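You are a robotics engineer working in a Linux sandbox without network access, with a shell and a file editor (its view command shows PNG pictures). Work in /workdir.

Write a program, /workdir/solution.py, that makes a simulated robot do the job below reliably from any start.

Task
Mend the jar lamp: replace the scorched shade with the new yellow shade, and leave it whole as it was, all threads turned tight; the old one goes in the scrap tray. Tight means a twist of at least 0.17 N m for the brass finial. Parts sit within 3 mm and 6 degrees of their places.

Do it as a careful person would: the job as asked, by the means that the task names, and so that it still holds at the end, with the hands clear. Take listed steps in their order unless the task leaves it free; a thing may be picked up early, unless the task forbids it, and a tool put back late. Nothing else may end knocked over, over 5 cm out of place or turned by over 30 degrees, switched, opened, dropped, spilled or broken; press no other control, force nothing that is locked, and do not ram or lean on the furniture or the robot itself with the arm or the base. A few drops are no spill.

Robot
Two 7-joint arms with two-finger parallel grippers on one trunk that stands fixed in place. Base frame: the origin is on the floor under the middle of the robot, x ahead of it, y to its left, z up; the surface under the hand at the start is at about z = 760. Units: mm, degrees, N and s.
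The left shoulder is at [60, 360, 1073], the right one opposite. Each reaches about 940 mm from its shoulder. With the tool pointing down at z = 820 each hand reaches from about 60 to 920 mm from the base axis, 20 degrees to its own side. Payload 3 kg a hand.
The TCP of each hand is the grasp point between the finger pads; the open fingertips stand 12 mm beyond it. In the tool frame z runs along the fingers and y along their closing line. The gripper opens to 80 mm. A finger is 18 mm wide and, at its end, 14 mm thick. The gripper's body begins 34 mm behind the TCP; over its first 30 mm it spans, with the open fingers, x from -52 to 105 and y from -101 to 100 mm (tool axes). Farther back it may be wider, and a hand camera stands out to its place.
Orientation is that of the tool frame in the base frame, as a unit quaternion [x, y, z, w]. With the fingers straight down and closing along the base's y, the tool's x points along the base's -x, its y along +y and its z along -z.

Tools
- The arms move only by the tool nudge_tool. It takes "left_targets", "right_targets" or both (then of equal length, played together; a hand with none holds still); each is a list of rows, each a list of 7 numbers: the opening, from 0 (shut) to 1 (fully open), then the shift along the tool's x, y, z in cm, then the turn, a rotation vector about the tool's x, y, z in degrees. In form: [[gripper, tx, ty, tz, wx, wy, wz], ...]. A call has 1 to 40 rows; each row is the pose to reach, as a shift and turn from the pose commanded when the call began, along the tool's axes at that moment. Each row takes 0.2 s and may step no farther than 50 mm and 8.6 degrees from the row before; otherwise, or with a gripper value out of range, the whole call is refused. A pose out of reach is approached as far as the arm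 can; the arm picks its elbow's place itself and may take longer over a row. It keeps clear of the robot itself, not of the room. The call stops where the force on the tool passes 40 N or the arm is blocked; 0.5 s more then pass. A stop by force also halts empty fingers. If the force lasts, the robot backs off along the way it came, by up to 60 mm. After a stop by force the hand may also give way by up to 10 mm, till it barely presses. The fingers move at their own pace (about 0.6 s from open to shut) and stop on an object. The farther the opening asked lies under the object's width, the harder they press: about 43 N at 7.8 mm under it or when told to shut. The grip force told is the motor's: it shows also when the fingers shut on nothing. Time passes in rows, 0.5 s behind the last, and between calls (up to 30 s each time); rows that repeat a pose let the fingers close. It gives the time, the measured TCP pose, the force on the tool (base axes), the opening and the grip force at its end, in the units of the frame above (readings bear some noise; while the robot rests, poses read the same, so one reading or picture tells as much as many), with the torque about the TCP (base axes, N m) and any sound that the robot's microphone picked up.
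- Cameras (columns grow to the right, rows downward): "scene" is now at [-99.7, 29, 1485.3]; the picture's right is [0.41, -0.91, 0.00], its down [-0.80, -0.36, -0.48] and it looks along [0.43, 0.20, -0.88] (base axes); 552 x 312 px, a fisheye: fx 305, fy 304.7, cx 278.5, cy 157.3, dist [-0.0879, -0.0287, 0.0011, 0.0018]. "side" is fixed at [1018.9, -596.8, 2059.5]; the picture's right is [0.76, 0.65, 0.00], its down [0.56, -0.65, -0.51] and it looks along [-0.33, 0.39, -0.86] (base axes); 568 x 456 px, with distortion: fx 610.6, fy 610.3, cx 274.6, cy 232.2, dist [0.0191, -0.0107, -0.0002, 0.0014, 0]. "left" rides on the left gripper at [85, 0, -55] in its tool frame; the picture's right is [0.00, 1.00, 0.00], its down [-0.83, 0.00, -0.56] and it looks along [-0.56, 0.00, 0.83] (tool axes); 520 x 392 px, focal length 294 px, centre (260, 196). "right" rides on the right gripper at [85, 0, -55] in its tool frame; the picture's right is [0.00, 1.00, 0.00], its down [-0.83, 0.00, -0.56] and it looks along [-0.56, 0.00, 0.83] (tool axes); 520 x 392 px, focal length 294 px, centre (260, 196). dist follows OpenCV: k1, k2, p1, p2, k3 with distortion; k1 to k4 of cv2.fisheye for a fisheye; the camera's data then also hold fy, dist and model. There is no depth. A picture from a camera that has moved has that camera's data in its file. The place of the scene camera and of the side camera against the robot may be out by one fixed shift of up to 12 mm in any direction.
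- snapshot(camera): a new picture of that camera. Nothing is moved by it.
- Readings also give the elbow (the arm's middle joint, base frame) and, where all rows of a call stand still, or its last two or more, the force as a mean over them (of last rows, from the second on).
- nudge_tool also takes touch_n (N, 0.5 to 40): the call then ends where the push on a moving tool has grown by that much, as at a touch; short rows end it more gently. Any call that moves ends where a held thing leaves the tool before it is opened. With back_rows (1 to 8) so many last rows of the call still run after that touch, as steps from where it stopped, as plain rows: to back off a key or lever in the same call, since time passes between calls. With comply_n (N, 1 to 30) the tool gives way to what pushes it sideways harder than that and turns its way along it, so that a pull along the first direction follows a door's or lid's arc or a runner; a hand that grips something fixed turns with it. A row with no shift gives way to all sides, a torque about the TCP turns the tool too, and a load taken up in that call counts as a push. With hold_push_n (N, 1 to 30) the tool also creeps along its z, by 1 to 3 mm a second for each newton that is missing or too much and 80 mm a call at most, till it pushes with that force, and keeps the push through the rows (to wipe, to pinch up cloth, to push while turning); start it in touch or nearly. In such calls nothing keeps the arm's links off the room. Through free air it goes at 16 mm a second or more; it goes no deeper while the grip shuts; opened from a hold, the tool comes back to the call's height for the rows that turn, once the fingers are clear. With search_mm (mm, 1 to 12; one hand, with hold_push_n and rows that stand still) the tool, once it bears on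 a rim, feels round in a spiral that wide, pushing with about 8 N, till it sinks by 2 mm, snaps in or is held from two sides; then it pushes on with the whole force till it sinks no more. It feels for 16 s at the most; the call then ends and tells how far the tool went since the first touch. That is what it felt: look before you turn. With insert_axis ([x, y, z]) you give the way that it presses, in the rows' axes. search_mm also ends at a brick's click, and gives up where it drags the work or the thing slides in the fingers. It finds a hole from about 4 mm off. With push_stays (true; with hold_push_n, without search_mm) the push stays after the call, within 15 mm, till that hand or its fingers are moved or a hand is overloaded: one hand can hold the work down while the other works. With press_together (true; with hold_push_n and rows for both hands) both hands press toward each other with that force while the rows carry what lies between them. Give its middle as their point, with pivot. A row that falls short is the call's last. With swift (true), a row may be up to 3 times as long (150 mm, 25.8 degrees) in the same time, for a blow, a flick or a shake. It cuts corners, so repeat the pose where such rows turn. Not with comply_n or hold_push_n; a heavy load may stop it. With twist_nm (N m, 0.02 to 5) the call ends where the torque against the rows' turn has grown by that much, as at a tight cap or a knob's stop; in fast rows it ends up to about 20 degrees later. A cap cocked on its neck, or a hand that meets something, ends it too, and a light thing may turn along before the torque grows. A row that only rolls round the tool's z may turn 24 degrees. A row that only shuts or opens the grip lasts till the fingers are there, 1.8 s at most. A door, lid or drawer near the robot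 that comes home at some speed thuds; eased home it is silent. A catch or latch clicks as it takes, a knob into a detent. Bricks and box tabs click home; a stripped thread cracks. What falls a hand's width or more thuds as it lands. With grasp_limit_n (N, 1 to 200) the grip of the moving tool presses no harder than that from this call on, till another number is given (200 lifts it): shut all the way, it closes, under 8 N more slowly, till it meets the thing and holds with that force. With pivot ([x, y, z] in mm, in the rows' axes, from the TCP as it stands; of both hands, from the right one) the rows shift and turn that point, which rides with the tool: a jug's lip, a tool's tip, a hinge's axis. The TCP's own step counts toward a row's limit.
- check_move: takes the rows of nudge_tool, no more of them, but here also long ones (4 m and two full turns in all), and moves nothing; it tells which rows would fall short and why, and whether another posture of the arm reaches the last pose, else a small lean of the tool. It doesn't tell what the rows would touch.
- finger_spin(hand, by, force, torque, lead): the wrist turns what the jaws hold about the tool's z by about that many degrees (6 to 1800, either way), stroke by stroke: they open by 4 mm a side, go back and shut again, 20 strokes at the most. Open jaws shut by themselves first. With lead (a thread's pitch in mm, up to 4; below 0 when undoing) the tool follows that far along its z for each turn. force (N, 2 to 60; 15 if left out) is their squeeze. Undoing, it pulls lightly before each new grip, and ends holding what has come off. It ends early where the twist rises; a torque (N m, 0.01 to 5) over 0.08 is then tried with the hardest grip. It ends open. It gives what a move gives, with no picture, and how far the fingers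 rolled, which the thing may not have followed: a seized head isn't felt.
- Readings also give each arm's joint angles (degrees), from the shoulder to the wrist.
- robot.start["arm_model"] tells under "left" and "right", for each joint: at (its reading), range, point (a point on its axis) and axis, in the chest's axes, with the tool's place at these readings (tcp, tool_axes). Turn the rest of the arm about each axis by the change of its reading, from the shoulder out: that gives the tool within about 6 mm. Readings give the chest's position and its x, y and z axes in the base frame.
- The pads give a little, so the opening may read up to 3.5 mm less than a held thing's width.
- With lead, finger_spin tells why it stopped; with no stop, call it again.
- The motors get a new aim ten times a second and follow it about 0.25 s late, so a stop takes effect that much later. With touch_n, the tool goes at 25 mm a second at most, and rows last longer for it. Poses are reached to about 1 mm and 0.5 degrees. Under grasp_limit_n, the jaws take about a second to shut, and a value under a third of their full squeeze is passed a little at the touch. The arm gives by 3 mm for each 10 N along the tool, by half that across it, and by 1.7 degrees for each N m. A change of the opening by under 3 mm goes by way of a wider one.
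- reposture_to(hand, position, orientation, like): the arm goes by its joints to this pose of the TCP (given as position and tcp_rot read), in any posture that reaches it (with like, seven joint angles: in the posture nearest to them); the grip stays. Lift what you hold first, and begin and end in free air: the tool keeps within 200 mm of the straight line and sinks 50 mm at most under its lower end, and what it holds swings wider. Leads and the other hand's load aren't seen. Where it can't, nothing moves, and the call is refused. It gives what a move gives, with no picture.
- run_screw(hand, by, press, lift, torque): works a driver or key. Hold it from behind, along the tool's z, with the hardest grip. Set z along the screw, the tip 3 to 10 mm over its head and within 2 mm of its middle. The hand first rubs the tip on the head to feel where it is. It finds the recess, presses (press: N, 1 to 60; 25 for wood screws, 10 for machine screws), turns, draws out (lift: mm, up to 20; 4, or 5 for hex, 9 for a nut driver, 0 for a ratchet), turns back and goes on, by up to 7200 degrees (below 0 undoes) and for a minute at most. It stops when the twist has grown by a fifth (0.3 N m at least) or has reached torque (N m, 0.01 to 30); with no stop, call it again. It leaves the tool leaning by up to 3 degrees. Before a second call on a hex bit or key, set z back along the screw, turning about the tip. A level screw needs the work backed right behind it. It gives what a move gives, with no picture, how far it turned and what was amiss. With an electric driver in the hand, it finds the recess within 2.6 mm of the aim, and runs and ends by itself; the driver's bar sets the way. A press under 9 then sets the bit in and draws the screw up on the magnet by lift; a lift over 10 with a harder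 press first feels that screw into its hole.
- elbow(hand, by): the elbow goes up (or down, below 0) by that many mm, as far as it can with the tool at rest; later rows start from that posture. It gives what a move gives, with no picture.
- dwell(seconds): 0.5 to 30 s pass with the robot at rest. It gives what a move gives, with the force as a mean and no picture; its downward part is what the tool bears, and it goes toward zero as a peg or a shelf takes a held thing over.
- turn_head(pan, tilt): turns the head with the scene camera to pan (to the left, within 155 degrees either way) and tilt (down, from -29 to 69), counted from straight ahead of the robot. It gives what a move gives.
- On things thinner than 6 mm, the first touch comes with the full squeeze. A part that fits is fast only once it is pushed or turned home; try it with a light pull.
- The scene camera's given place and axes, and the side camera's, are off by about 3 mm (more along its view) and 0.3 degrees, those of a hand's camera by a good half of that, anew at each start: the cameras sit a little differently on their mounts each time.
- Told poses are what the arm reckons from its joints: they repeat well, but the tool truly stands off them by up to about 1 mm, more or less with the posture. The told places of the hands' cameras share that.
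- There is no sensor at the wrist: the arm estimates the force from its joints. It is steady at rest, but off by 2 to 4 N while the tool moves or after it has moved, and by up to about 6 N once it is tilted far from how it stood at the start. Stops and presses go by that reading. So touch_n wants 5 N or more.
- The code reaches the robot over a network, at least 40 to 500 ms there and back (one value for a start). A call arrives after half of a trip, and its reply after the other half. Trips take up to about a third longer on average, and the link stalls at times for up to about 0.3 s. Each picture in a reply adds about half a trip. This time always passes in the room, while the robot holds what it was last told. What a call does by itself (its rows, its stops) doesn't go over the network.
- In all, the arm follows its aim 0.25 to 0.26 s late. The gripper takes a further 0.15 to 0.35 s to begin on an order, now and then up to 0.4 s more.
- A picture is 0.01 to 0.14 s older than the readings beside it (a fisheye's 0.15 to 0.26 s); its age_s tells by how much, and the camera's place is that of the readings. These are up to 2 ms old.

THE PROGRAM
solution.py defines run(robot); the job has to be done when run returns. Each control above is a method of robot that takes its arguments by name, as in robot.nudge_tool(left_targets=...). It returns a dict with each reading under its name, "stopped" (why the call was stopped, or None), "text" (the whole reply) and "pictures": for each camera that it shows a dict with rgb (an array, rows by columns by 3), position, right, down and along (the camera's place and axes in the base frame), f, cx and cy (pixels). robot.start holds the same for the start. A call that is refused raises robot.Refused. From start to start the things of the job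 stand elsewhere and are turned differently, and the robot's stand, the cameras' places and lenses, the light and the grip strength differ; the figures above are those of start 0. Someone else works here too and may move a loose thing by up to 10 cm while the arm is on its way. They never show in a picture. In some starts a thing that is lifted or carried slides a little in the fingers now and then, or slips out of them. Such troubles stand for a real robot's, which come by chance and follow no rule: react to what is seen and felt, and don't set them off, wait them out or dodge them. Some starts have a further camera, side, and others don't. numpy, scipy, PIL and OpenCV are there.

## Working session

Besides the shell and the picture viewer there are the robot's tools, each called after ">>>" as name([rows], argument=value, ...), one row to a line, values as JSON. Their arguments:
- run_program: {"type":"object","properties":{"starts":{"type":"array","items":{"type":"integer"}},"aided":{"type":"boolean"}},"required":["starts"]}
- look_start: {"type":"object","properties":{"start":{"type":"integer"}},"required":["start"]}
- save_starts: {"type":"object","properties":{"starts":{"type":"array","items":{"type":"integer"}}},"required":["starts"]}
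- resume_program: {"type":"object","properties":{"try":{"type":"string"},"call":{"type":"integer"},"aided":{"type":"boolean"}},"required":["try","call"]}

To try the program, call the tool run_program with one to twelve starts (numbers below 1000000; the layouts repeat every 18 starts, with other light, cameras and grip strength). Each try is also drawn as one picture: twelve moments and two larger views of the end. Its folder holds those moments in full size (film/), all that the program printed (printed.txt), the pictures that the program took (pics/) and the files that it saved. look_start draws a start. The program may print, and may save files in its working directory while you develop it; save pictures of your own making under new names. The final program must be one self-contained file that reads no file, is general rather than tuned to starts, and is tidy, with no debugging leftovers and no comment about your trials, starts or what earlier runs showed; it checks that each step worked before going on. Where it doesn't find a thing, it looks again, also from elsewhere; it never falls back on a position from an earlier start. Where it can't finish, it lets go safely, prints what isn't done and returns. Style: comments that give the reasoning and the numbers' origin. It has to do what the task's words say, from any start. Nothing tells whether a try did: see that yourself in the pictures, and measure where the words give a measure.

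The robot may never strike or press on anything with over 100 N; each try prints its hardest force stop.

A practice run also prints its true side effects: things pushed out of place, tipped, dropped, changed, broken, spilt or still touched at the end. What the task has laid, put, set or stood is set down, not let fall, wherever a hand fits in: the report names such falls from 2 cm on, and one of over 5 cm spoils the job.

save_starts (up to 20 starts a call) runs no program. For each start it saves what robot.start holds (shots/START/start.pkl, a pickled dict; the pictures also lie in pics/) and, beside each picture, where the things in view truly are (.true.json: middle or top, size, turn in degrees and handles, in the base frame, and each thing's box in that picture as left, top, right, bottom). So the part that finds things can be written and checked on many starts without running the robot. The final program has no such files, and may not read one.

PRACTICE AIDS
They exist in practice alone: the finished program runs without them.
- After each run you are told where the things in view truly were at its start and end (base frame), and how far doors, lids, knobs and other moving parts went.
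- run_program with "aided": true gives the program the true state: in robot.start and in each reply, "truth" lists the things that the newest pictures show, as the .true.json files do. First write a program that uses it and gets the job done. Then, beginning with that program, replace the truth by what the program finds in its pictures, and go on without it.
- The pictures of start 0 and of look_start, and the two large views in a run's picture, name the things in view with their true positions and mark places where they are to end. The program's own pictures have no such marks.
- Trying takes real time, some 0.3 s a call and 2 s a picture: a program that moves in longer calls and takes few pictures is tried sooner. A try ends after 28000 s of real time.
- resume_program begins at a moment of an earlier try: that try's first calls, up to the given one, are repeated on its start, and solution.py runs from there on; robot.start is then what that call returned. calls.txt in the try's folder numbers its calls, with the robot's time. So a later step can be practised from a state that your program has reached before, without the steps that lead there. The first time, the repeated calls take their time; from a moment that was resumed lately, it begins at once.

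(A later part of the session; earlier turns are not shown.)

View /workdir/v/m.png

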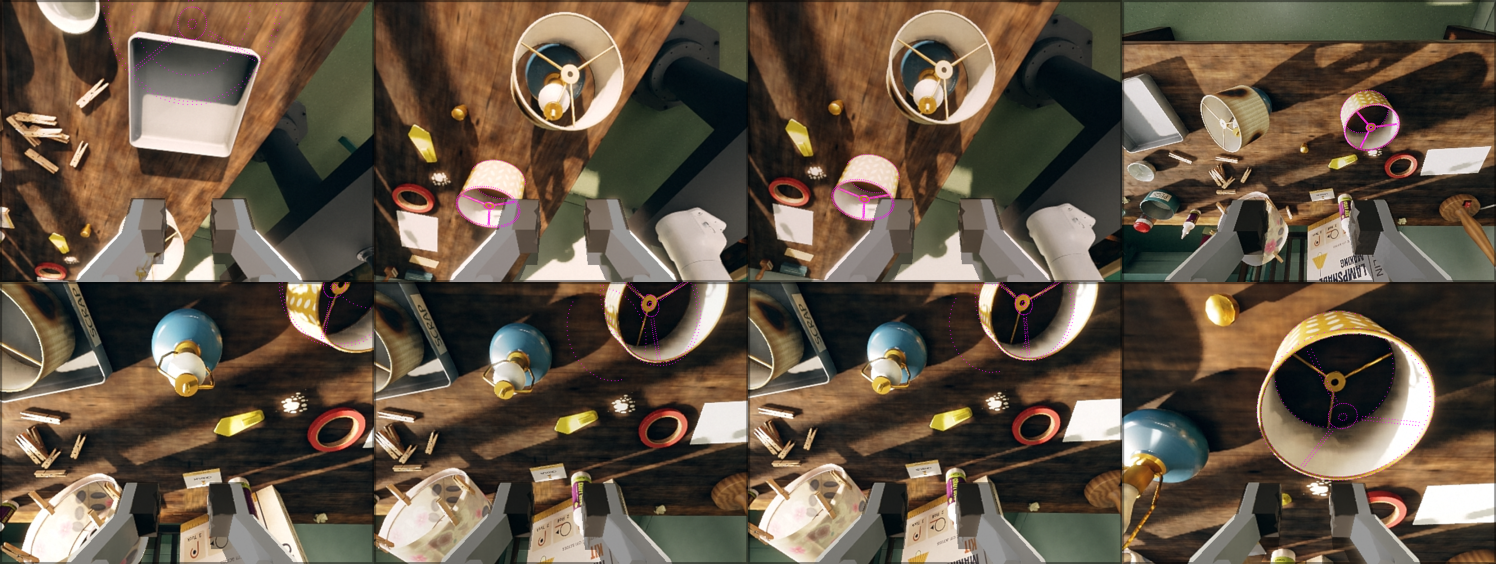

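```bash
cd /workdir && ls && cat build.sh && wc -l src/* && cat src/a_head.py
```

```text
build.sh
dev
pics
runs
shots
solution.py
src
start0
v
#!/bin/bash
cd /workdir
if [ "$1" = dev ]; then cat src/[a-z]_*.py > solution.py; else cat src/[a-y]_*.py > solution.py; fi
python3 -c "import ast;ast.parse(open('solution.py').read())" && wc -l solution.py; python3 -m pyflakes solution.py 2>/dev/null
exit 0
  133 src/a_head.py
  513 src/b_vision.py
  244 src/c_arm.py
  792 src/d_job.py
   87 src/z_debug.py
 1769 total
"""Mend the jar lamp: finial off, scorched shade to the tray, yellow shade on, finial tight.

Everything is found with the two hand cameras by fitting the outlines of the parts to the edges
in a picture. Every step begins with empty hands and a look, and ends with a look that checks it,
so a step that meets trouble (a thing moved, slid or slipped) can simply be begun again.

Lengths are in mm, angles in degrees, forces in N and torques in N m, all in the base frame.
"""
from dataclasses import dataclass
from functools import partial
from itertools import chain, product
from typing import NamedTuple

import cv2
import numpy as np
from scipy.spatial.transform import Rotation

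# ---- The parts. Sizes are measured from pictures; only the table's height is given by the task.
TABLE = 760.0
SHADE_RADIUS, SHADE_HEIGHT = 71.0, 90.0
RIM_WIRE = 1.7                      # radius of the bound wire that forms either rim
SPOKE_WIRE = 1.5                    # radius of the three spokes
SPOKE_ENDS = ((12.0, -8.4), (69.3, -2.9))   # (radius, height under the top) at hub and at rim
HUB_RADIUS, HUB_HOLE = 12.2, 3.5
HUB_TOP, HUB_BOTTOM = -8.6, -10.2   # under the shade's top
SADDLE_THICKNESS = 3.0              # the disc on the harp that the hub lies on; as wide as the hub
STUD_RADIUS, STUD_HEIGHT = 3.2, 14.0
LAMP_STEPS = ((54.0, 45.0), (40.0, 60.0), (32.0, 179.0))    # (radius, top): jar, shoulder, harp
NECK_PROFILE = ((8.0, 0.0), (8.0, 15.4))    # the finial, as (radius, height over its base)
HEAD_PROFILE = ((12.25, 15.4), (12.25, 29.3), (7.0, 33.3), (1.0, 35.4))
HEAD_WIDTH = 24.0                   # across the twelve flats
THREAD_PITCH, THREAD_TURNS = 1.0, 6.0
TRAY_HALF, TRAY_WALL, TRAY_HEIGHT, TRAY_FLOOR = 100.0, 5.0, 40.0, 4.0

# Heights of a shade's top where it can stand, and of the saddle.
ON_TABLE = TABLE + SHADE_HEIGHT
IN_TRAY = ON_TABLE + TRAY_FLOOR
ON_LAMP = TABLE + 175.0
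SADDLE = ON_LAMP + HUB_BOTTOM

UP = np.array([0.0, 0.0, 1.0])


class Setback(Exception):
    """Something went wrong that a fresh attempt at the step may mend."""


class Hidden(Setback):
    """The loose finial cannot be seen, or cannot be got at."""


class GiveUp(Exception):
    """The job cannot go on."""


def best_first(choices):
    """Tuples that begin with a merit, in its order."""
    return sorted(choices, key=lambda choice: -choice[0])


# ---- Geometry

def unit(v):
    return v / np.maximum(np.linalg.norm(v, axis=-1, keepdims=True), 1e-9)


def wrap(angle, period=360.0):
    return (angle + period / 2) % period - period / 2


def turn(vector):
    return Rotation.from_rotvec(vector, degrees=True).as_matrix()


def turn_vector(matrix):
    return Rotation.from_matrix(matrix).as_rotvec(degrees=True)


def about_z(angle):
    return turn(angle * UP)


def heading(v):
    return float(np.degrees(np.arctan2(v[1], v[0])))


def apart(a, b):
    """Distance in plan."""
    return np.linalg.norm(np.asarray(a)[..., :2] - np.asarray(b)[..., :2], axis=-1)


def at_height(p, z):
    return np.array([p[0], p[1], z])


def box(xs, ys, zs):
    return np.stack(np.meshgrid(xs, ys, zs, indexing='ij'), -1).reshape(-1, 3).astype(float)


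def square_grid(half, step, heights=(0.0,)):
    ticks = np.arange(-half, half + 1e-6, step)
    return box(ticks, ticks, heights)


class Pose(NamedTuple):
    """A frame: origin p, axes as the columns of R."""
    p: np.ndarray
    R: np.ndarray

    def __matmul__(self, other):
        return Pose(self.p + self.R @ other.p, self.R @ other.R)

    def inverse(self):
        return Pose(-self.R.T @ self.p, self.R.T)

    def place(self, points):
        return np.asarray(points) @ self.R.T + self.p

    def shifted(self, by):
        return Pose(self.p + by, self.R)

    @property
    def yaw(self):
        return heading(self.R[:, 0])

    @property
    def tilt(self):
        return float(np.degrees(np.arccos(np.clip(self.R[2, 2], -1, 1))))


def upright(p, yaw=0.0):
    return Pose(np.array(p, float), about_z(yaw))
```

```bash
cd /workdir && cat src/b_vision.py
```

```text
# ---- Outlines: what a part's edges are, seen from an eye given in the part's own frame.
# Each gives points on the edges and the edges' directions there.

def circle(radius, z, count):
    angles = np.arange(count) * 2 * np.pi / count
    cos, sin = np.cos(angles), np.sin(angles)
    return np.c_[radius * cos, radius * sin, np.full(count, z)], np.c_[-sin, cos, 0 * cos]


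def lathe(profile, lift=0.0):
    return np.vstack([circle(radius, z + lift, 36)[0] for radius, z in profile])


def joined(*outlines):
    return tuple(np.vstack(part) for part in zip(*outlines))


def only(outline, keep):
    return outline[0][keep], outline[1][keep]


def wire_edges(line, radius, eye):
    """Both edges of a round wire along the line."""
    points, tangents = line
    aside = unit(np.cross(tangents, points - eye)) * radius
    return joined((points + aside, tangents), (points - aside, tangents))


class Silhouette:
    """The common outline of some convex pieces. Edges of brass on brass are too faint to use."""

    def __init__(self, pieces, eye):
        self.eye = eye
        ahead = unit(pieces[0].mean(0) - eye)
        across = unit(np.cross(ahead, np.eye(3)[np.abs(ahead).argmin()]))
        self.axes = np.array([across, np.cross(ahead, across), ahead])
        self.loops = [piece[cv2.convexHull(self.flat(piece), returnPoints=False)[:, 0]]
                      for piece in pieces]

    def flat(self, points):
        local = (points - self.eye) @ self.axes.T
        return (1000 * local[:, :2] / np.maximum(local[:, 2:], 1)).astype(np.float32)

    def covers(self, points, but=None):
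        spots = self.flat(points)
        covered = np.zeros(len(points), bool)
        for loop in self.loops:
            if loop is not but:
                corners = self.flat(loop)
                sides, to = np.roll(corners, -1, 0) - corners, spots[:, None] - corners
                covered |= (sides[:, 0] * to[..., 1] > sides[:, 1] * to[..., 0]).all(1)
        return covered

    def edges(self, spacing):
        found = []
        for loop in self.loops:
            sides = np.roll(loop, -1, 0) - loop
            lengths = np.linalg.norm(np.cross(sides, self.axes[2]), axis=1)
            ends = np.cumsum(lengths)
            marks = np.arange(spacing / 2, ends[-1], spacing)
            i = np.searchsorted(ends, marks)
            points = loop[i] + sides[i] * (1 - (ends[i] - marks) / lengths[i])[:, None]
            found.append(only((points, unit(sides[i])), ~self.covers(points, but=loop)))
        return joined(*found)


FINIAL_PIECES = [lathe(HEAD_PROFILE), lathe(NECK_PROFILE)]
CAP_PIECE = lathe(HEAD_PROFILE[1:])
LAMP_TOP_PIECES = [lathe([(HUB_RADIUS, 0), (HUB_RADIUS, -SADDLE_THICKNESS)]),
                   lathe([(STUD_RADIUS, 0), (STUD_RADIUS, STUD_HEIGHT - 1),
                          (STUD_RADIUS - 1, STUD_HEIGHT)])]
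HUB_PIECE = lathe([(HUB_RADIUS, HUB_TOP), (HUB_RADIUS, HUB_BOTTOM)])
RIM_LINE = circle(SHADE_RADIUS - RIM_WIRE, -RIM_WIRE, 96)
ROUGH_RIM = joined(circle(SHADE_RADIUS, -RIM_WIRE, 20), circle(SHADE_RADIUS - 2 * RIM_WIRE, 0, 21))


def spoke_lines():
    hub, rim = (np.array([radius, 0, z]) for radius, z in SPOKE_ENDS)
    points = hub + np.linspace(0.08, 0.9, 20)[:, None] * (rim - hub)
    tangents = np.tile(unit(rim - hub), (len(points), 1))
    return joined(*[(points @ about_z(a).T, tangents @ about_z(a).T) for a in (0, 120, 240)])


SPOKE_LINES = spoke_lines()


def finial_outline(eye):
    """Frame: the middle of its base, z up its axis."""
    return Silhouette(FINIAL_PIECES, eye).edges(1.0)


def cap_outline(eye):
    """All that shows of a finial that stands on the table: its sides mirror the wood."""
    return Silhouette([CAP_PIECE], eye).edges(1.0)


def saddle_outline(eye):
    """Frame: the foot of the stud."""
    return Silhouette(LAMP_TOP_PIECES, eye).edges(1.0)


def shade_outline(eye, on_lamp=False, gap=None):
    """Frame: the middle of its top, z up, x along a spoke. gap: from the hub up to the finial."""
    pieces = [HUB_PIECE]
    if on_lamp:
        pieces += [piece + HUB_BOTTOM * UP for piece in LAMP_TOP_PIECES]
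    if gap is not None:
        pieces += [piece + (HUB_TOP + gap) * UP for piece in FINIAL_PIECES]
    middle = Silhouette(pieces, eye)
    spokes = wire_edges(SPOKE_LINES, SPOKE_WIRE, eye)
    parts = [wire_edges(RIM_LINE, RIM_WIRE, eye), middle.edges(1.5),
             only(spokes, ~middle.covers(spokes[0]))]
    if not on_lamp:
        parts.append(circle(HUB_HOLE, HUB_TOP, 12))
    # The lower rim shows from inside, through the top, and from outside where it faces the eye.
    low = circle(SHADE_RADIUS - RIM_WIRE, RIM_WIRE - SHADE_HEIGHT, 72)
    points, tangents = wire_edges(low, RIM_WIRE, eye)
    inner = apart(points, 0 * UP) < SHADE_RADIUS - RIM_WIRE
    at_top = points + (eye - points) * points[:, 2:] / (points[:, 2:] - eye[2])
    through_top = (apart(at_top, 0 * UP) < SHADE_RADIUS - 7) & ~middle.covers(points)
    facing = ((eye - points)[:, :2] * points[:, :2]).sum(1) > 7 * SHADE_RADIUS
    parts.append(only((points, tangents), np.where(inner, through_top, facing)))
    return joined(*parts)


def tray_lines(half, count):
    """The straight stretches of a square, without the tray's round corners."""
    along = np.linspace(-0.8, 0.8, count) * TRAY_HALF
    points = np.c_[np.full(count, half), along, 0 * along]
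    tangents = np.tile([0.0, 1.0, 0.0], (count, 1))
    return joined(*[(points @ about_z(a).T, tangents @ about_z(a).T) for a in range(0, 360, 90)])


TRAY_PIECE = np.vstack([tray_lines(TRAY_HALF, 2)[0],
                        tray_lines(TRAY_HALF, 2)[0] - TRAY_HEIGHT * UP])


def tray_outline(eye):
    """Frame: the middle of its rim."""
    return joined(Silhouette([TRAY_PIECE], eye).edges(5.0), tray_lines(TRAY_HALF - TRAY_WALL, 20))


# ---- Pictures

class View:
    """One picture of a hand camera, with what is needed to hold outlines against it."""

    def __init__(self, picture, eye, in_the_way):
        self.eye = eye
        self.axes = np.array([picture['right'], picture['down'], picture['along']], float)
        self.focal = picture['f']
        self.centre = np.array([picture['cx'], picture['cy']]) - 0.5    # pixels count from 0
        # Logarithms make an edge as strong in shadow as in the sun; 12 levels tame the grain.
        rgb = cv2.GaussianBlur(np.asarray(picture['rgb'], np.float32), (0, 0), 0.6)
        red, green, blue = np.moveaxis(np.log(rgb + 12), 2, 0)
        self.light, self.yellow, self.red = (red + green + blue) / 3, green - blue, red - green
        self.colour = np.dstack([self.light, self.yellow, self.red])
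        # Brass has a yellow of 0.7 to 1.3, wood of 0.2 to 0.5 with as much red, the floor no red.
        self.brass = np.clip(np.minimum(self.yellow - 0.35, self.yellow - self.red - 0.1) / 0.3,
                             0, 1) * (self.red > -0.05)
        self.shine = np.maximum(self.brass, self.light > 5.3)      # brass, or a glint on it
        self.wood = (self.red > 0.14) & (self.red < 0.65) & (self.yellow < 0.7) & (self.light < 5.1)
        self.pale = (abs(self.yellow - 0.1) < 0.22) & (abs(self.red - 0.05) < 0.17) & (self.light > 3.9)
        self.grey = (abs(self.yellow - 0.05) < 0.15) & (abs(self.red) < 0.2) & (self.light > 3.7)
        self.blue = (self.red < -0.12) & (self.yellow < 0.05)
        self.dark = self.light < 3.9
        self.clear = np.zeros(self.light.shape, np.float32)
        self.clear[3:-3, 3:-3] = 1
        for piece in in_the_way:
            corners = np.clip(self.project(piece), -5000, 5000).round().astype(np.int32)
            cv2.fillConvexPoly(self.clear, cv2.convexHull(corners), 0)
        self._gradients = {}

    def project(self, points):
        local = (points - self.eye) @ self.axes.T
        return local[..., :2] / np.maximum(local[..., 2:], 1) * self.focal + self.centre

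    def on_plane(self, pixels, z):
        rays = np.c_[(pixels - self.centre) / self.focal, np.ones(len(pixels))] @ self.axes
        return self.eye + rays * ((z - self.eye[2]) / np.minimum(rays[:, 2], -1e-3))[:, None]

    def pixels_per_mm(self, point):
        return self.focal / max(np.linalg.norm(point - self.eye), 1)

    @staticmethod
    def sample(image, pixels):
        """Interpolated values of the image; zero outside it."""
        flat = pixels.reshape(-1, 2).astype(np.float32)
        rows = np.pad(flat, ((0, 1024 - len(flat) % 1024), (0, 0))).reshape(-1, 1024, 2)
        values = cv2.remap(image.astype(np.float32, copy=False), rows, None, cv2.INTER_LINEAR)
        return values.reshape(-1, *image.shape[2:])[:len(flat)].reshape(
            pixels.shape[:-1] + image.shape[2:])

    def sees(self, points):
        return self.sample(self.clear, self.project(points)) > 0.5

    def mean(self, image, points):
        """The image's mean over those of the points that are in sight."""
        seen = self.sees(points)
        return (self.sample(image, self.project(points)) * seen).sum(-1) / (seen.sum(-1) + 1e-6)

    def normals(self, points, tangents):
        pixels = self.project(points)
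        along = unit(self.project(points + 0.1 * tangents) - pixels)
        return pixels, np.stack([-along[..., 1], along[..., 0]], -1)

    def edge_score(self, points, tangents, blur):
        """From 0 to 1: how well edges in the picture run along the outline (on the last axis)."""
        if blur not in self._gradients:
            down, right = np.gradient(cv2.GaussianBlur(self.colour, (0, 0), blur), axis=(0, 1))
            products = [(a * b).sum(2) for a, b in ((right, right), (right, down), (down, down))]
            self._gradients[blur] = np.dstack(products + [self.clear]) * self.clear[..., None]
        pixels, normals = self.normals(points, tangents)
        xx, xy, yy, seen = np.moveaxis(self.sample(self._gradients[blur], pixels), -1, 0)
        nx, ny = normals[..., 0], normals[..., 1]
        across = np.maximum(xx * nx * nx + 2 * xy * nx * ny + yy * ny * ny, 0)
        # Grain and edges that merely cross the outline change along it as well, and so drop out.
        edge = np.maximum(np.sqrt(across) - 1.5 * np.sqrt(np.maximum(xx + yy - across, 0)), 0)
        edge *= np.hypot(1, blur)
        # An outline that is more than half out of sight can't earn the full score.
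        return (edge / (edge + 0.04)).sum(-1) / np.maximum(seen.sum(-1), seen.shape[-1] / 2)

    def nearest_edges(self, pixels, normals, span):
        """How far along each normal the best edge within span pixels lies, and its weight."""
        steps = np.arange(-span - 1, span + 1.01, 0.5)
        beside = np.array([-1.2, 0, 1.2])[:, None] * (normals[:, None, None, ::-1] * [1, -1])
        spots = pixels[:, None, None] + steps[:, None, None] * normals[:, None, None] + beside
        profile = self.sample(self.colour, spots).mean(2)
        slope = np.linalg.norm(profile[:, 2:] - profile[:, :-2], axis=2)
        before, here, after, steps = slope[:, :-2], slope[:, 1:-1], slope[:, 2:], steps[2:-2]
        merit = here * (here >= before) * (here > after) * np.exp(-0.5 * (steps / span / 0.6) ** 2)
        best = np.arange(len(pixels)), merit.argmax(1)
        a, b, c = before[best], here[best], after[best]
        offsets = steps[best[1]] + 0.25 * (a - c) / np.minimum(a - 2 * b + c, -1e-6)
        weights = b * b / (b * b + 0.05 ** 2) * (merit[best] > 0) * self.sample(self.clear, pixels)
        return np.where(weights > 0, offsets, 0), weights

    def outline(self, shape, pose):
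        points, tangents = shape(pose.inverse().place(self.eye))
        return pose.place(points), tangents @ pose.R.T

    def score(self, shape, pose):
        return float(self.edge_score(*self.outline(shape, pose), 0.6))

    def slide(self, shape, pose, shifts, blur):
        """The pose, moved by the one of the shifts that lays the outline best on the edges."""
        points, tangents = self.outline(shape, pose)
        scores = self.edge_score(points + shifts[:, None], tangents, blur)
        return pose.shifted(shifts[scores.argmax()])

    def fit(self, shape, pose, slack, spans=(3, 2, 2, 1.5, 1.5)):
        """Robust least squares onto the edges. slack: how far the pose may be off in x, y, z
        (mm) and about them (degrees)."""
        start, prior = pose, 1 / np.square(slack)
        for span in spans:
            points, tangents = self.outline(shape, pose)
            pixels, normals = self.normals(points, tangents)
            offsets, weights = self.nearest_edges(pixels, normals, span)
            motions = [*np.eye(3), *(np.radians(np.cross(a, points - pose.p)) for a in np.eye(3))]
            slopes = np.stack([((self.project(points + motion / 100) - pixels) * normals).sum(1)
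                               for motion in motions], 1) * 100
            gone = np.r_[pose.p - start.p, turn_vector(pose.R @ start.R.T)]
            step = np.zeros(6)
            for _ in range(4):
                trust = weights / (1 + ((offsets - slopes @ step) / (0.35 * span)) ** 2)
                step = np.linalg.solve(slopes.T @ (slopes * trust[:, None]) + np.diag(prior),
                                       slopes.T @ (trust * offsets) - prior * gone)
            pose = Pose(pose.p + step[:3], turn(step[3:]) @ pose.R)
        return pose

    def lattice(self, z, step):
        """The points of a level grid over the work area that are in sight."""
        points = square_grid(800, step, [z]) + [600, 0, 0]
        points = points[np.abs(points[:, 0] - 650) < 400]
        return points[self.sees(points)]


def peaks(points, scores, spacing, count):
    """Indices of the best scores whose points lie at least spacing apart."""
    scores, found = np.array(scores, float), []
    while len(found) < count and len(scores) and scores.max() > 0:
        found.append(scores.argmax())
        scores[np.linalg.norm(points - points[found[-1]], axis=1) < spacing] = 0
    return found


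def lattice_scores(view, places, line, blur):
    """The edge score of an outline at each of the places, in batches that bound the memory."""
    batches = np.array_split(places, len(places) // 4000 + 1)
    return np.concatenate([view.edge_score(line[0] + batch[:, None], line[1], blur)
                           for batch in batches])


def blur_for(view, point):
    """A blur that lets an edge be 2.5 mm off at that point."""
    return float(np.clip(np.round(2.5 * view.pixels_per_mm(point)), 1, 4))


# ---- Finding the parts. Each finder gives (evidence, pose) pairs. Real parts have an evidence of
# 0.6 and more, clutter and shadows one of 0.45 at the most.

SURE = 0.52
LIKELY = 0.38                               # enough for a part that is found just where it was
FREE = (9, 9, 9, 9, 9, 9)                   # slack of a fit in all six ways
LEVEL = (9, 9, 9, 0.01, 0.01, 9)            # ... of a thing that is known to stand level
RESTING = (9, 9, 0.05, 0.01, 0.01, 9)       # ... and whose height is known as well


def sure(found):
    return best_first(pair for pair in found if pair[0] > SURE)


def shade_evidence(view, shape, pose):
    # Rim and spokes must both be there: a bowl has no spokes, the harp has no rim.
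    weaker = min(view.score(partial(wire_edges, line, wire), pose)
                 for line, wire in ((RIM_LINE, RIM_WIRE), (SPOKE_LINES, SPOKE_WIRE)))
    # The hub's colour counts little, as it glints white in the sun. The lining is always pale.
    hub = view.mean(view.brass, pose.place(circle(8, HUB_TOP, 12)[0]))
    wall = lathe([(SHADE_RADIUS - 3, z) for z in (-10, -25, -40)])
    eye = pose.inverse().place(view.eye)
    at_top = wall + (eye - wall) * wall[:, 2:] / (wall[:, 2:] - eye[2])
    lining = view.mean(view.pale, pose.place(wall[apart(at_top, 0 * UP) < SHADE_RADIUS - 8]))
    return (view.score(shape, pose) + weaker) / 2 + 0.1 * hub - 0.5 * max(0.75 - lining, 0)


def wall_yellowness(view, pose):
    """The share of a shade's outside that is yellow: a third and more of the new one's."""
    wall = lathe([(SHADE_RADIUS, z) for z in (-20, -45, -70)])
    eye = pose.inverse().place(view.eye)
    facing = wall[:, :2] @ eye[:2] > SHADE_RADIUS ** 2
    return view.mean(view.brass, pose.place(wall[facing]))


def settle_shade(view, guess, shape, slack=FREE):
    """The shade that lies within a few mm and degrees of the guess."""
    pose = view.slide(shape, guess, square_grid(4, 1, range(-8, 9, 2)), blur_for(view, guess.p) / 2)
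    pose = view.fit(shape, view.fit(shape, pose, slack, (5, 4, 3)), slack)
    return shade_evidence(view, shape, pose), pose


def best_spoke_yaw(view, pose):
    turns = [Pose(pose.p, pose.R @ about_z(angle)) for angle in np.arange(-60, 60, 2.0)]
    spokes = partial(wire_edges, SPOKE_LINES, SPOKE_WIRE)
    blur = blur_for(view, pose.p) / 2
    return max(turns, key=lambda turned: view.edge_score(*view.outline(spokes, turned), blur)
               + view.mean(view.brass, turned.place(SPOKE_LINES[0])))


def shade_by_rim(view, guess, shape, slack):
    """First the rim, then the spokes, then the whole."""
    pose = view.fit(partial(wire_edges, RIM_LINE, RIM_WIRE), guess, slack, (6, 4, 3))
    return settle_shade(view, best_spoke_yaw(view, pose), shape, slack)


def find_shades(view, z, shape):
    """Upright shades whose top is about at that height."""
    places = view.lattice(z, 4)
    blur = blur_for(view, view.on_plane(view.centre[None], z)[0])
    found = []
    for i in peaks(places, lattice_scores(view, places, ROUGH_RIM, blur), 12, 6):
        evidence, pose = shade_by_rim(view, upright(places[i]), shape, LEVEL)
        # A circle of another size fits only at a wrong height; 8 mm are the camera's own error.
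        found.append((evidence - 0.01 * max(abs(pose.p[2] - z) - 8, 0), pose))
    return found


def find_tray(view):
    """Squares of the tray's size that are grey in the corners, which a shade leaves free."""
    places = view.lattice(TABLE + TRAY_HEIGHT, 6)
    places = places[view.mean(view.grey, places[:, None] + circle(88, 0, 16)[0]) > 0.3]
    squares = []
    for yaw in range(0, 90, 5):
        line = [part @ about_z(yaw).T for part in tray_lines(TRAY_HALF - TRAY_WALL / 2, 8)]
        scores = lattice_scores(view, places, line, 1.5)
        squares += [(scores[i], upright(places[i], yaw)) for i in peaks(places, scores, 20, 2)]
    found = []
    for _, pose in best_first(squares)[:8]:
        pose = view.slide(tray_outline, pose, square_grid(21, 3), 1.0)
        pose = view.fit(tray_outline, pose, (9, 9, 2, 0.01, 0.01, 9), (5, 4, 3, 2))
        inside = view.mean(view.grey, pose.place(tray_lines(TRAY_HALF - 14, 2)[0]))
        outside = view.mean(view.grey, pose.place(tray_lines(TRAY_HALF + 14, 5)[0]))
        whole = view.sees(pose.place(tray_lines(TRAY_HALF, 5)[0])).mean()
        found.append((view.score(tray_outline, pose) - 0.5 * max(0.7 - inside, 0)
                      - 0.5 * max(outside - 0.4, 0) - max(0.7 - whole, 0), pose))
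    return found


def brass_spots(view, z, count):
    """Places at that height with the most brass around them, and less of it farther out."""
    places = view.lattice(z, 4)
    brass, shine, outer = (view.mean(image, places[:, None] + circle(radius, 0, 8)[0])
                           for image, radius in ((view.brass, 7), (view.shine, 7), (view.brass, 26)))
    return places[peaks(places, np.minimum(shine, 2 * brass) - outer - 0.15, 20, count)]


def find_fallen_shades(view):
    """Shades at any height and lean: a rim around a hub. A hub shows by its brass or, where it
    glints white, by an upright shade that fits there more or less."""
    found = find_shades(view, ON_TABLE, shade_outline) + find_shades(view, ON_LAMP, shade_outline)
    spots = [pose.place(HUB_TOP * UP) for evidence, pose in found if evidence > LIKELY]
    leans = turn(square_grid(36, 6))
    points, tangents = (part @ leans.transpose(0, 2, 1)
                        for part in (ROUGH_RIM[0] - HUB_TOP * UP, ROUGH_RIM[1]))
    for spot in chain(spots, brass_spots(view, ON_TABLE + 30, 8)):
        hubs = np.vstack([view.on_plane(view.project(spot)[None], z)
                          for z in np.arange(ON_TABLE - 15, ON_LAMP + 15, 6)])
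        scores = view.edge_score(hubs[:, None, None] + points, tangents, blur_for(view, spot))
        for i in peaks(leans[:, :, 2], scores.max(0), 0.25, 3):     # leans 15 degrees apart
            guess = Pose(hubs[scores[:, i].argmax()] - HUB_TOP * leans[i, :, 2], leans[i])
            found.append(shade_by_rim(view, guess, shade_outline, FREE))
    return found


def settle_saddle(view, guess, within):
    """The lamp's bare top within so many mm of the guess."""
    pose = view.slide(saddle_outline, guess, square_grid(within, 1), blur_for(view, guess.p) / 2)
    pose = view.fit(saddle_outline, pose, RESTING)
    # The blue jar lies straight under it, and shows around the bulb.
    jar = at_height(pose.p, TABLE + 65) + lathe([(30, 0), (42, -10)])
    return view.score(saddle_outline, pose) - max(0.25 - view.mean(view.blue, jar), 0), pose


def find_saddle(view):
    return [settle_saddle(view, upright(spot), 8) for spot in brass_spots(view, SADDLE, 6)]


def finial_evidence(view, shape, pose, loose=False):
    """It shines within its outline, in a yellow that isn't greenish. A loose one must also be
    wholly in sight, with nothing but the table or the tray around it."""
    points = view.outline(shape, pose)[0]
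    middle = points.mean(0)
    inside = np.vstack([middle + scale * (points - middle) for scale in (0.35, 0.7)])
    brass = view.mean(view.brass, inside)
    redness = view.mean(view.red * view.brass, inside) / max(brass, 0.01)
    lacks = [0.75 - view.mean(view.shine, inside), 0.35 - brass, 3 * (0.18 - redness)]
    if loose:
        outside = middle + (1.3 + 0.17 / view.pixels_per_mm(middle)) * (points - middle)
        plain = (view.red > 0.14) | ((view.dark | view.grey) & (view.light < 5.3))
        lacks += [0.9 - view.sees(points).mean(), view.mean(view.brass, outside) - 0.2,
                  0.6 * (0.85 - view.mean(plain, outside))]
    return view.score(shape, pose) - np.maximum(lacks, 0).sum()


def settle_finial(view, guess, within):
    """The loose finial within so many mm of the guess."""
    shape = cap_outline if guess.tilt < 45 else finial_outline
    pose = view.slide(shape, guess, square_grid(within, 1.5), blur_for(view, guess.p) / 2)
    pose = view.fit(shape, pose, RESTING)
    return finial_evidence(view, shape, pose, loose=True), pose


def find_finial(view, floor):
    """The finial on a floor of that height, standing or lying."""
    found = []
    for spot in brass_spots(view, floor + 20, 10):
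        pixel = view.project(spot)[None]
        guesses = [upright(view.on_plane(pixel, floor + 30)[0] - 30 * UP)]
        for yaw in range(0, 360, 20):
            lying = Pose(view.on_plane(pixel, floor + HEAD_WIDTH / 2)[0],
                         about_z(yaw) @ turn([0, 90, 0]))
            guesses.append(Pose(lying.place(-20 * UP), lying.R))
        found += [settle_finial(view, guess, 9) for guess in guesses]
    return found


def find_finial_in_hand(view, guess):
    """The finial's pose between the fingers, in which it may have slid down."""
    pose = view.slide(finial_outline, guess, np.arange(-16, 4, 0.5)[:, None] * UP, 1.0)
    pose = view.fit(finial_outline, pose, (0.3, 0.3, 2, 1, 1, 1))
    return pose if view.score(finial_outline, pose) > LIKELY else guess


def find_finial_on_stud(view, shade):
    """The finial's pose over that shade's hub; None if it isn't there. The hub has 2 mm of play
    on the stud. Across the view that can be measured; along it, it looks like a height."""
    seated = shade @ upright(HUB_TOP * UP)
    shifts = box([0], np.arange(-2.5, 3, 0.5), np.arange(-1, 14, 0.5))
    pose = view.slide(finial_outline, seated, shifts @ about_z(heading(shade.p - view.eye)).T, 1.0)
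    pose = view.fit(finial_outline, pose, (0.5, 0.5, 9, 0.01, 0.01, 0.01))
    return pose if finial_evidence(view, finial_outline, pose) > 0.33 else None


class TableMap:
    """Where bare table top has been seen, on a grid."""
    STEP = 5.0

    def __init__(self):
        xs, ys = np.arange(250, 1050, self.STEP), np.arange(-800, 800, self.STEP)
        self.cells = np.stack(np.meshgrid(xs, ys, [TABLE], indexing='ij'), -1)[:, :, 0]
        self.wood = np.zeros(self.cells.shape[:2], bool)
        self.shadow = self.wood.copy()

    def add(self, view):
        pixels, seen = view.project(self.cells), view.sees(self.cells)
        self.wood |= seen & (view.sample(view.wood, pixels) > 0.5)
        self.shadow |= seen & (view.sample(view.dark, pixels) > 0.5)

    def is_bare(self, points):
        """Whether all of the points lie over places where nothing but the table was seen."""
        i, j = np.clip((points - self.cells[0, 0])[:, :2] // self.STEP, 0,
                       np.array(self.wood.shape) - 1).astype(int).T
        return (self.wood | self.shadow)[i, j].all()

    def room(self):
        """For each cell, the distance to the nearest thing or to the table's edge."""
        # The top is the hull of the broad wooden patches, without the legs that show below it.
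        broad = cv2.morphologyEx(self.wood.astype(np.uint8), cv2.MORPH_OPEN, np.ones((11, 11)))
        top = np.zeros_like(broad)
        if broad.any():
            cv2.fillConvexPoly(top, cv2.convexHull(cv2.findNonZero(broad)), 1)
        free = cv2.medianBlur(top & (self.wood | self.shadow), 3)
        return cv2.distanceTransform(np.pad(free, 1), cv2.DIST_L2, 5)[1:-1, 1:-1] * self.STEP
```

```bash
cd /workdir && cat src/c_arm.py
```

```text
# ---- The arms. A hand's frame is the tool's, turned so that z points back from the fingertips
# and x the way its camera looks: with the fingers straight down, its pose is simply upright.

FLIP = np.diag([-1.0, 1.0, -1.0])
CAMERA_MOUNT = np.array([-85.0, 0.0, 55.0])
FULL_OPENING = 80.0
# From the arm model: the wrist's centre lies 207 mm over the TCP and 88 mm nearer the shoulder,
# and gets 719 mm from it at full stretch. The last joint turns 164 degrees either way.
WRIST_UP, WRIST_BACK, STRETCH, WRIST_RANGE = 207.0, 88.0, 717.0, 155.0
TOUCH = 6.0                         # N; the force reading wanders by up to 4 N on the move


def finger_pieces(width):
    """Both fingers as convex pieces: the pad's end, and the wider part behind it."""
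    pieces = []
    for side in (-1, 1):
        def section(half, inner, outer, z):
            return box((-half, half), side * (width / 2 + np.array([inner, outer])), [z])
        pieces += [np.vstack([section(10, 0, 15, -9), section(10, 0, 15, 10)]),
                   np.vstack([section(10, 4, 15, 8), section(12, 14, 30, 36)])]
    return pieces


# Points on the gripper, measured from pictures: its flat body, the block and the camera on either
# side of that, the flange, and the flange's lobe.
GRIPPER_POINTS = np.vstack([
    box((-21, 21), np.linspace(-101, 101, 15), [34]),
    box((-32, 32), np.linspace(-101, 101, 15), (70, 103)),
    box([52], (-18, 0, 18), (42, 82)),
    box([-88], (-22, 0, 22), [46]), box([-105], (-22, 0, 22), (60, 82)),
    lathe([(48, 107), (55, 160), (60, 220)]),
    box([88], (-25, 0, 25), (107, 135)) @ about_z(45).T])
WRIST_POINTS = lathe([(0, -65), (46, -46), (65, 0)])


class Hand:
    def __init__(self, robot, side, readings):
        self.robot, self.side, self.readings = robot, side, readings
        self.outward = 1 if side == 'left' else -1
        self.shoulder = np.array([60.0, 360.0 * self.outward, 1073.0])
        self.opening = FULL_OPENING
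        self.mount, self.calibrated = CAMERA_MOUNT, False
        self.load = self.held = None        # the part that it carries, and its pose in the hand
        self.idle = np.zeros(4)             # what force and twist read with no load

    def read(self, name):
        return self.readings[f'{self.side}_{name}']

    @property
    def pose(self):
        return Pose(np.array(self.read('position'), float),
                    Rotation.from_quat(self.read('tcp_rot')).as_matrix() @ FLIP)

    @property
    def width(self):
        return self.read('gripper_width')

    @property
    def strain(self):
        """The force on the hand and, last, the twist about the vertical."""
        return np.array([*self.read('force'), self.read('torque')[2]]) - self.idle

    def take(self, part, pose):
        """Notes that the fingers have shut on the part, which has that pose."""
        self.load, self.held, part.dropped = part, self.pose.inverse() @ pose, False

    # -- Reach

    def bearing(self, p):
        return heading(p - self.shoulder)

    def wrist(self, pose):
        """The last joint's angle from the middle of its range, at that pose."""
        return wrap(pose.yaw - self.bearing(pose.p) + 45 * self.outward)

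    def above(self, p, wrist):
        """The upright pose at p with the last joint at that angle."""
        return upright(p, wrist + self.bearing(p) - 45 * self.outward)

    def wrist_centre(self, pose):
        shoulder = pose.inverse().place(self.shoulder)
        return pose.place(WRIST_UP * UP + WRIST_BACK * unit(at_height(shoulder, 0)))

    def body(self, pose, opening):
        """Points all over the hand and its wrist, at that pose."""
        tips = box((-9, 9), np.array([0, 14, -opening, -opening - 14]) + opening / 2, [-12])
        return np.vstack([pose.place(np.vstack([GRIPPER_POINTS, tips, *finger_pieces(opening)])),
                          self.wrist_centre(pose) + WRIST_POINTS])

    def to_spare(self, pose):
        """How much farther out the hand could be, in that attitude and at that height."""
        arm = self.wrist_centre(pose) - self.shoulder
        return np.sqrt(max(STRETCH ** 2 - arm[2] ** 2, 0)) - np.hypot(*arm[:2])

    def reaches(self, pose, short=0.0):
        return self.to_spare(pose) >= -short and abs(self.wrist(pose)) <= WRIST_RANGE

    def nearest(self, pose):
        """The pose, drawn toward the shoulder as far as the reach demands."""
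        outward = unit(at_height(pose.p - self.shoulder, 0))
        return pose.shifted(min(self.to_spare(pose), 0) * outward)

    # -- Moves. Each gives the reason why the robot stopped it, or None.

    def call(self, control, **arguments):
        try:
            self.readings.update(control(**arguments))
        except self.robot.Refused as refusal:
            raise Setback(f'a call was refused: {refusal}') from None
        # A spoke keeps the fingers 3 mm apart; on nothing they shut all the way.
        stopped = self.readings['stopped']
        if self.load and (self.width < 1.2 or 'left the tool' in (stopped or '')):
            part, self.load = self.load, None
            part.pose, part.dropped = self.pose @ self.held, True
            raise Setback(f'the {part.name} has left the fingers')
        return stopped

    def rows(self, steps):
        """steps: (shift, turn vector) pairs in the hand's frame, from where it is now."""
        return {f'{self.side}_targets': [[self.opening / FULL_OPENING, *(FLIP @ shift / 10).tolist(),
                                          *(FLIP @ angle).tolist()] for shift, angle in steps]}

    def nudge(self, steps, **options):
        return self.call(self.robot.nudge_tool, **self.rows(steps), **options)

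    def path(self, goal, pace):
        """Poses on a straight line, pace mm apart; the wrist turns the way its range allows."""
        start = self.pose
        sweep = (self.wrist(goal) + self.bearing(goal.p)
                 - self.wrist(start) - self.bearing(start.p))
        lean = turn_vector(start.R.T @ about_z(-sweep) @ goal.R)
        count = 1 + int(max(np.linalg.norm(goal.p - start.p) / pace,
                            (abs(sweep) + np.linalg.norm(lean)) / 7.5))
        return [Pose(start.p + share * (goal.p - start.p),
                     about_z(share * sweep) @ start.R @ turn(share * lean))
                for share in np.arange(1, count + 1) / count]

    def steps_to(self, poses):
        steps = [self.pose.inverse() @ pose for pose in poses]
        return [(step.p, turn_vector(step.R)) for step in steps]

    def can_go(self, goal):
        """Asks the robot: a hand that leans far meets limits that reaches() doesn't know."""
        rows = self.rows(self.steps_to(self.path(goal, 40.0)[::-3][::-1]))
        return 'fall short' not in self.robot.check_move(**rows)['text']

    def move(self, goal, pace=40.0, **options):
        path = self.path(goal, pace)
        for first in range(0, len(path), 22):       # 22 rows stay under half a turn
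            stopped = self.nudge(self.steps_to(path[first:first + 22]), **options)
            if stopped:
                return stopped
        return None

    def roll(self, angle, pace=23.0, after_lift=0.0, **options):
        """About its own z, pace degrees a row; counter-clockwise seen from above."""
        angles = np.linspace(0, angle, 1 + int(np.ceil(abs(angle) / pace)))[0 if after_lift else 1:]
        return self.nudge([(after_lift * UP, part * UP) for part in angles], **options)

    def stay(self, rows=1, **options):
        return self.nudge([(0 * UP, 0 * UP)] * rows, **options)

    def rest(self, seconds=0.5):
        self.call(self.robot.dwell, seconds=seconds)

    def set_fingers(self, opening):
        if abs(opening - self.opening) > 1 or self.width < opening - 2:
            self.opening = opening
            self.stay()

    def tare(self):
        """The readings are off by a part that goes with the posture (up to 0.25 N m) and one that
        is new after every move (about 0.07 N m). The mean over some moves finds the first."""
        samples = []
        for _ in range(10):
            self.roll(-1)
            samples.append(self.strain)
        self.idle = self.idle + np.mean(samples, 0)

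    def bear_down(self, angle=0.0):
        """Rolls by a small angle while it pushes what it grips onto the table, to keep that from
        turning along. Half of the grip force is as much as the pads carry besides a twist.
        A force from the side would rock a tall thing onto its edge, where it turns easily;
        so the hand gives way to that, by a little less than the arm's 0.15 mm a newton."""
        aside = self.pose.R.T @ at_height(0.1 * self.strain, 0)
        self.nudge([(aside, share * angle * UP) for share in (1 / 3, 2 / 3, 1)], push_stays=True,
                   hold_push_n=float(np.clip(self.read('grip_force') / 2, 8, 18)))

    def ease_off(self):
        """Ends a push, which would else drive the hand down as the fingers open."""
        self.stay(3, hold_push_n=2)

    # -- Moves that must go through

    def go(self, goal, pace=40.0):
        """Through free air."""
        stopped = self.move(self.nearest(goal), pace)
        if stopped:
            raise Setback(f'the {self.side} hand was stopped: {stopped}')

    def go_exactly(self, goal, pace=15.0):
        """A move lands up to 1 mm off, differently each time; a poor landing is tried again."""
        for _ in range(3):
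            self.go(goal, pace)
            if np.linalg.norm(self.nearest(goal).p - self.pose.p) < 0.8:
                break

    def rise(self, z, pace=25.0):
        if self.pose.p[2] < z - 2:
            self.go(Pose(at_height(self.pose.p, z), self.pose.R), pace)

    def feel_toward(self, goal, pace=5.0):
        """Slowly toward the goal, until something is touched; gives the distance that is left.
        A stop is believed only if a second go gets no farther, as the reading has stray jumps."""
        goal, left = self.nearest(goal), np.inf
        for _ in range(5):
            stopped = self.move(goal, pace, touch_n=TOUCH)
            before, left = left, np.linalg.norm(goal.p - self.pose.p)
            if not stopped or left < 4 or before - left < 4:
                break
        return left

    # -- Its camera

    def look(self):
        self.rest()         # the arm goes on settling for a moment after a move
        pose = self.pose
        picture = self.robot.snapshot(camera=self.side)['pictures'][self.side]
        return View(picture, pose.place(self.mount),
                    [pose.place(piece) for piece in finger_pieces(self.width)])

    def correct_mount(self, hand_poses, sightings, true_z):
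        """The camera sits some mm off its stated place. That error turns with the hand while
        a thing stays put, so sightings of one point from several sides tell the two apart."""
        design = np.vstack([np.c_[np.eye(2), -pose.R[:2, :2]] for pose in hand_poses])
        seen = np.array(sightings)
        solution = np.linalg.lstsq(design, seen[:, :2].ravel(), rcond=None)[0]
        if np.abs(design @ solution - seen[:, :2].ravel()).max() > 1.0:
            raise Setback('the shade did not stay put while the camera was checked on it')
        self.mount = self.mount + [*solution[2:], true_z - seen[:, 2].mean()]
        self.calibrated = True
        return at_height(solution, true_z)
```

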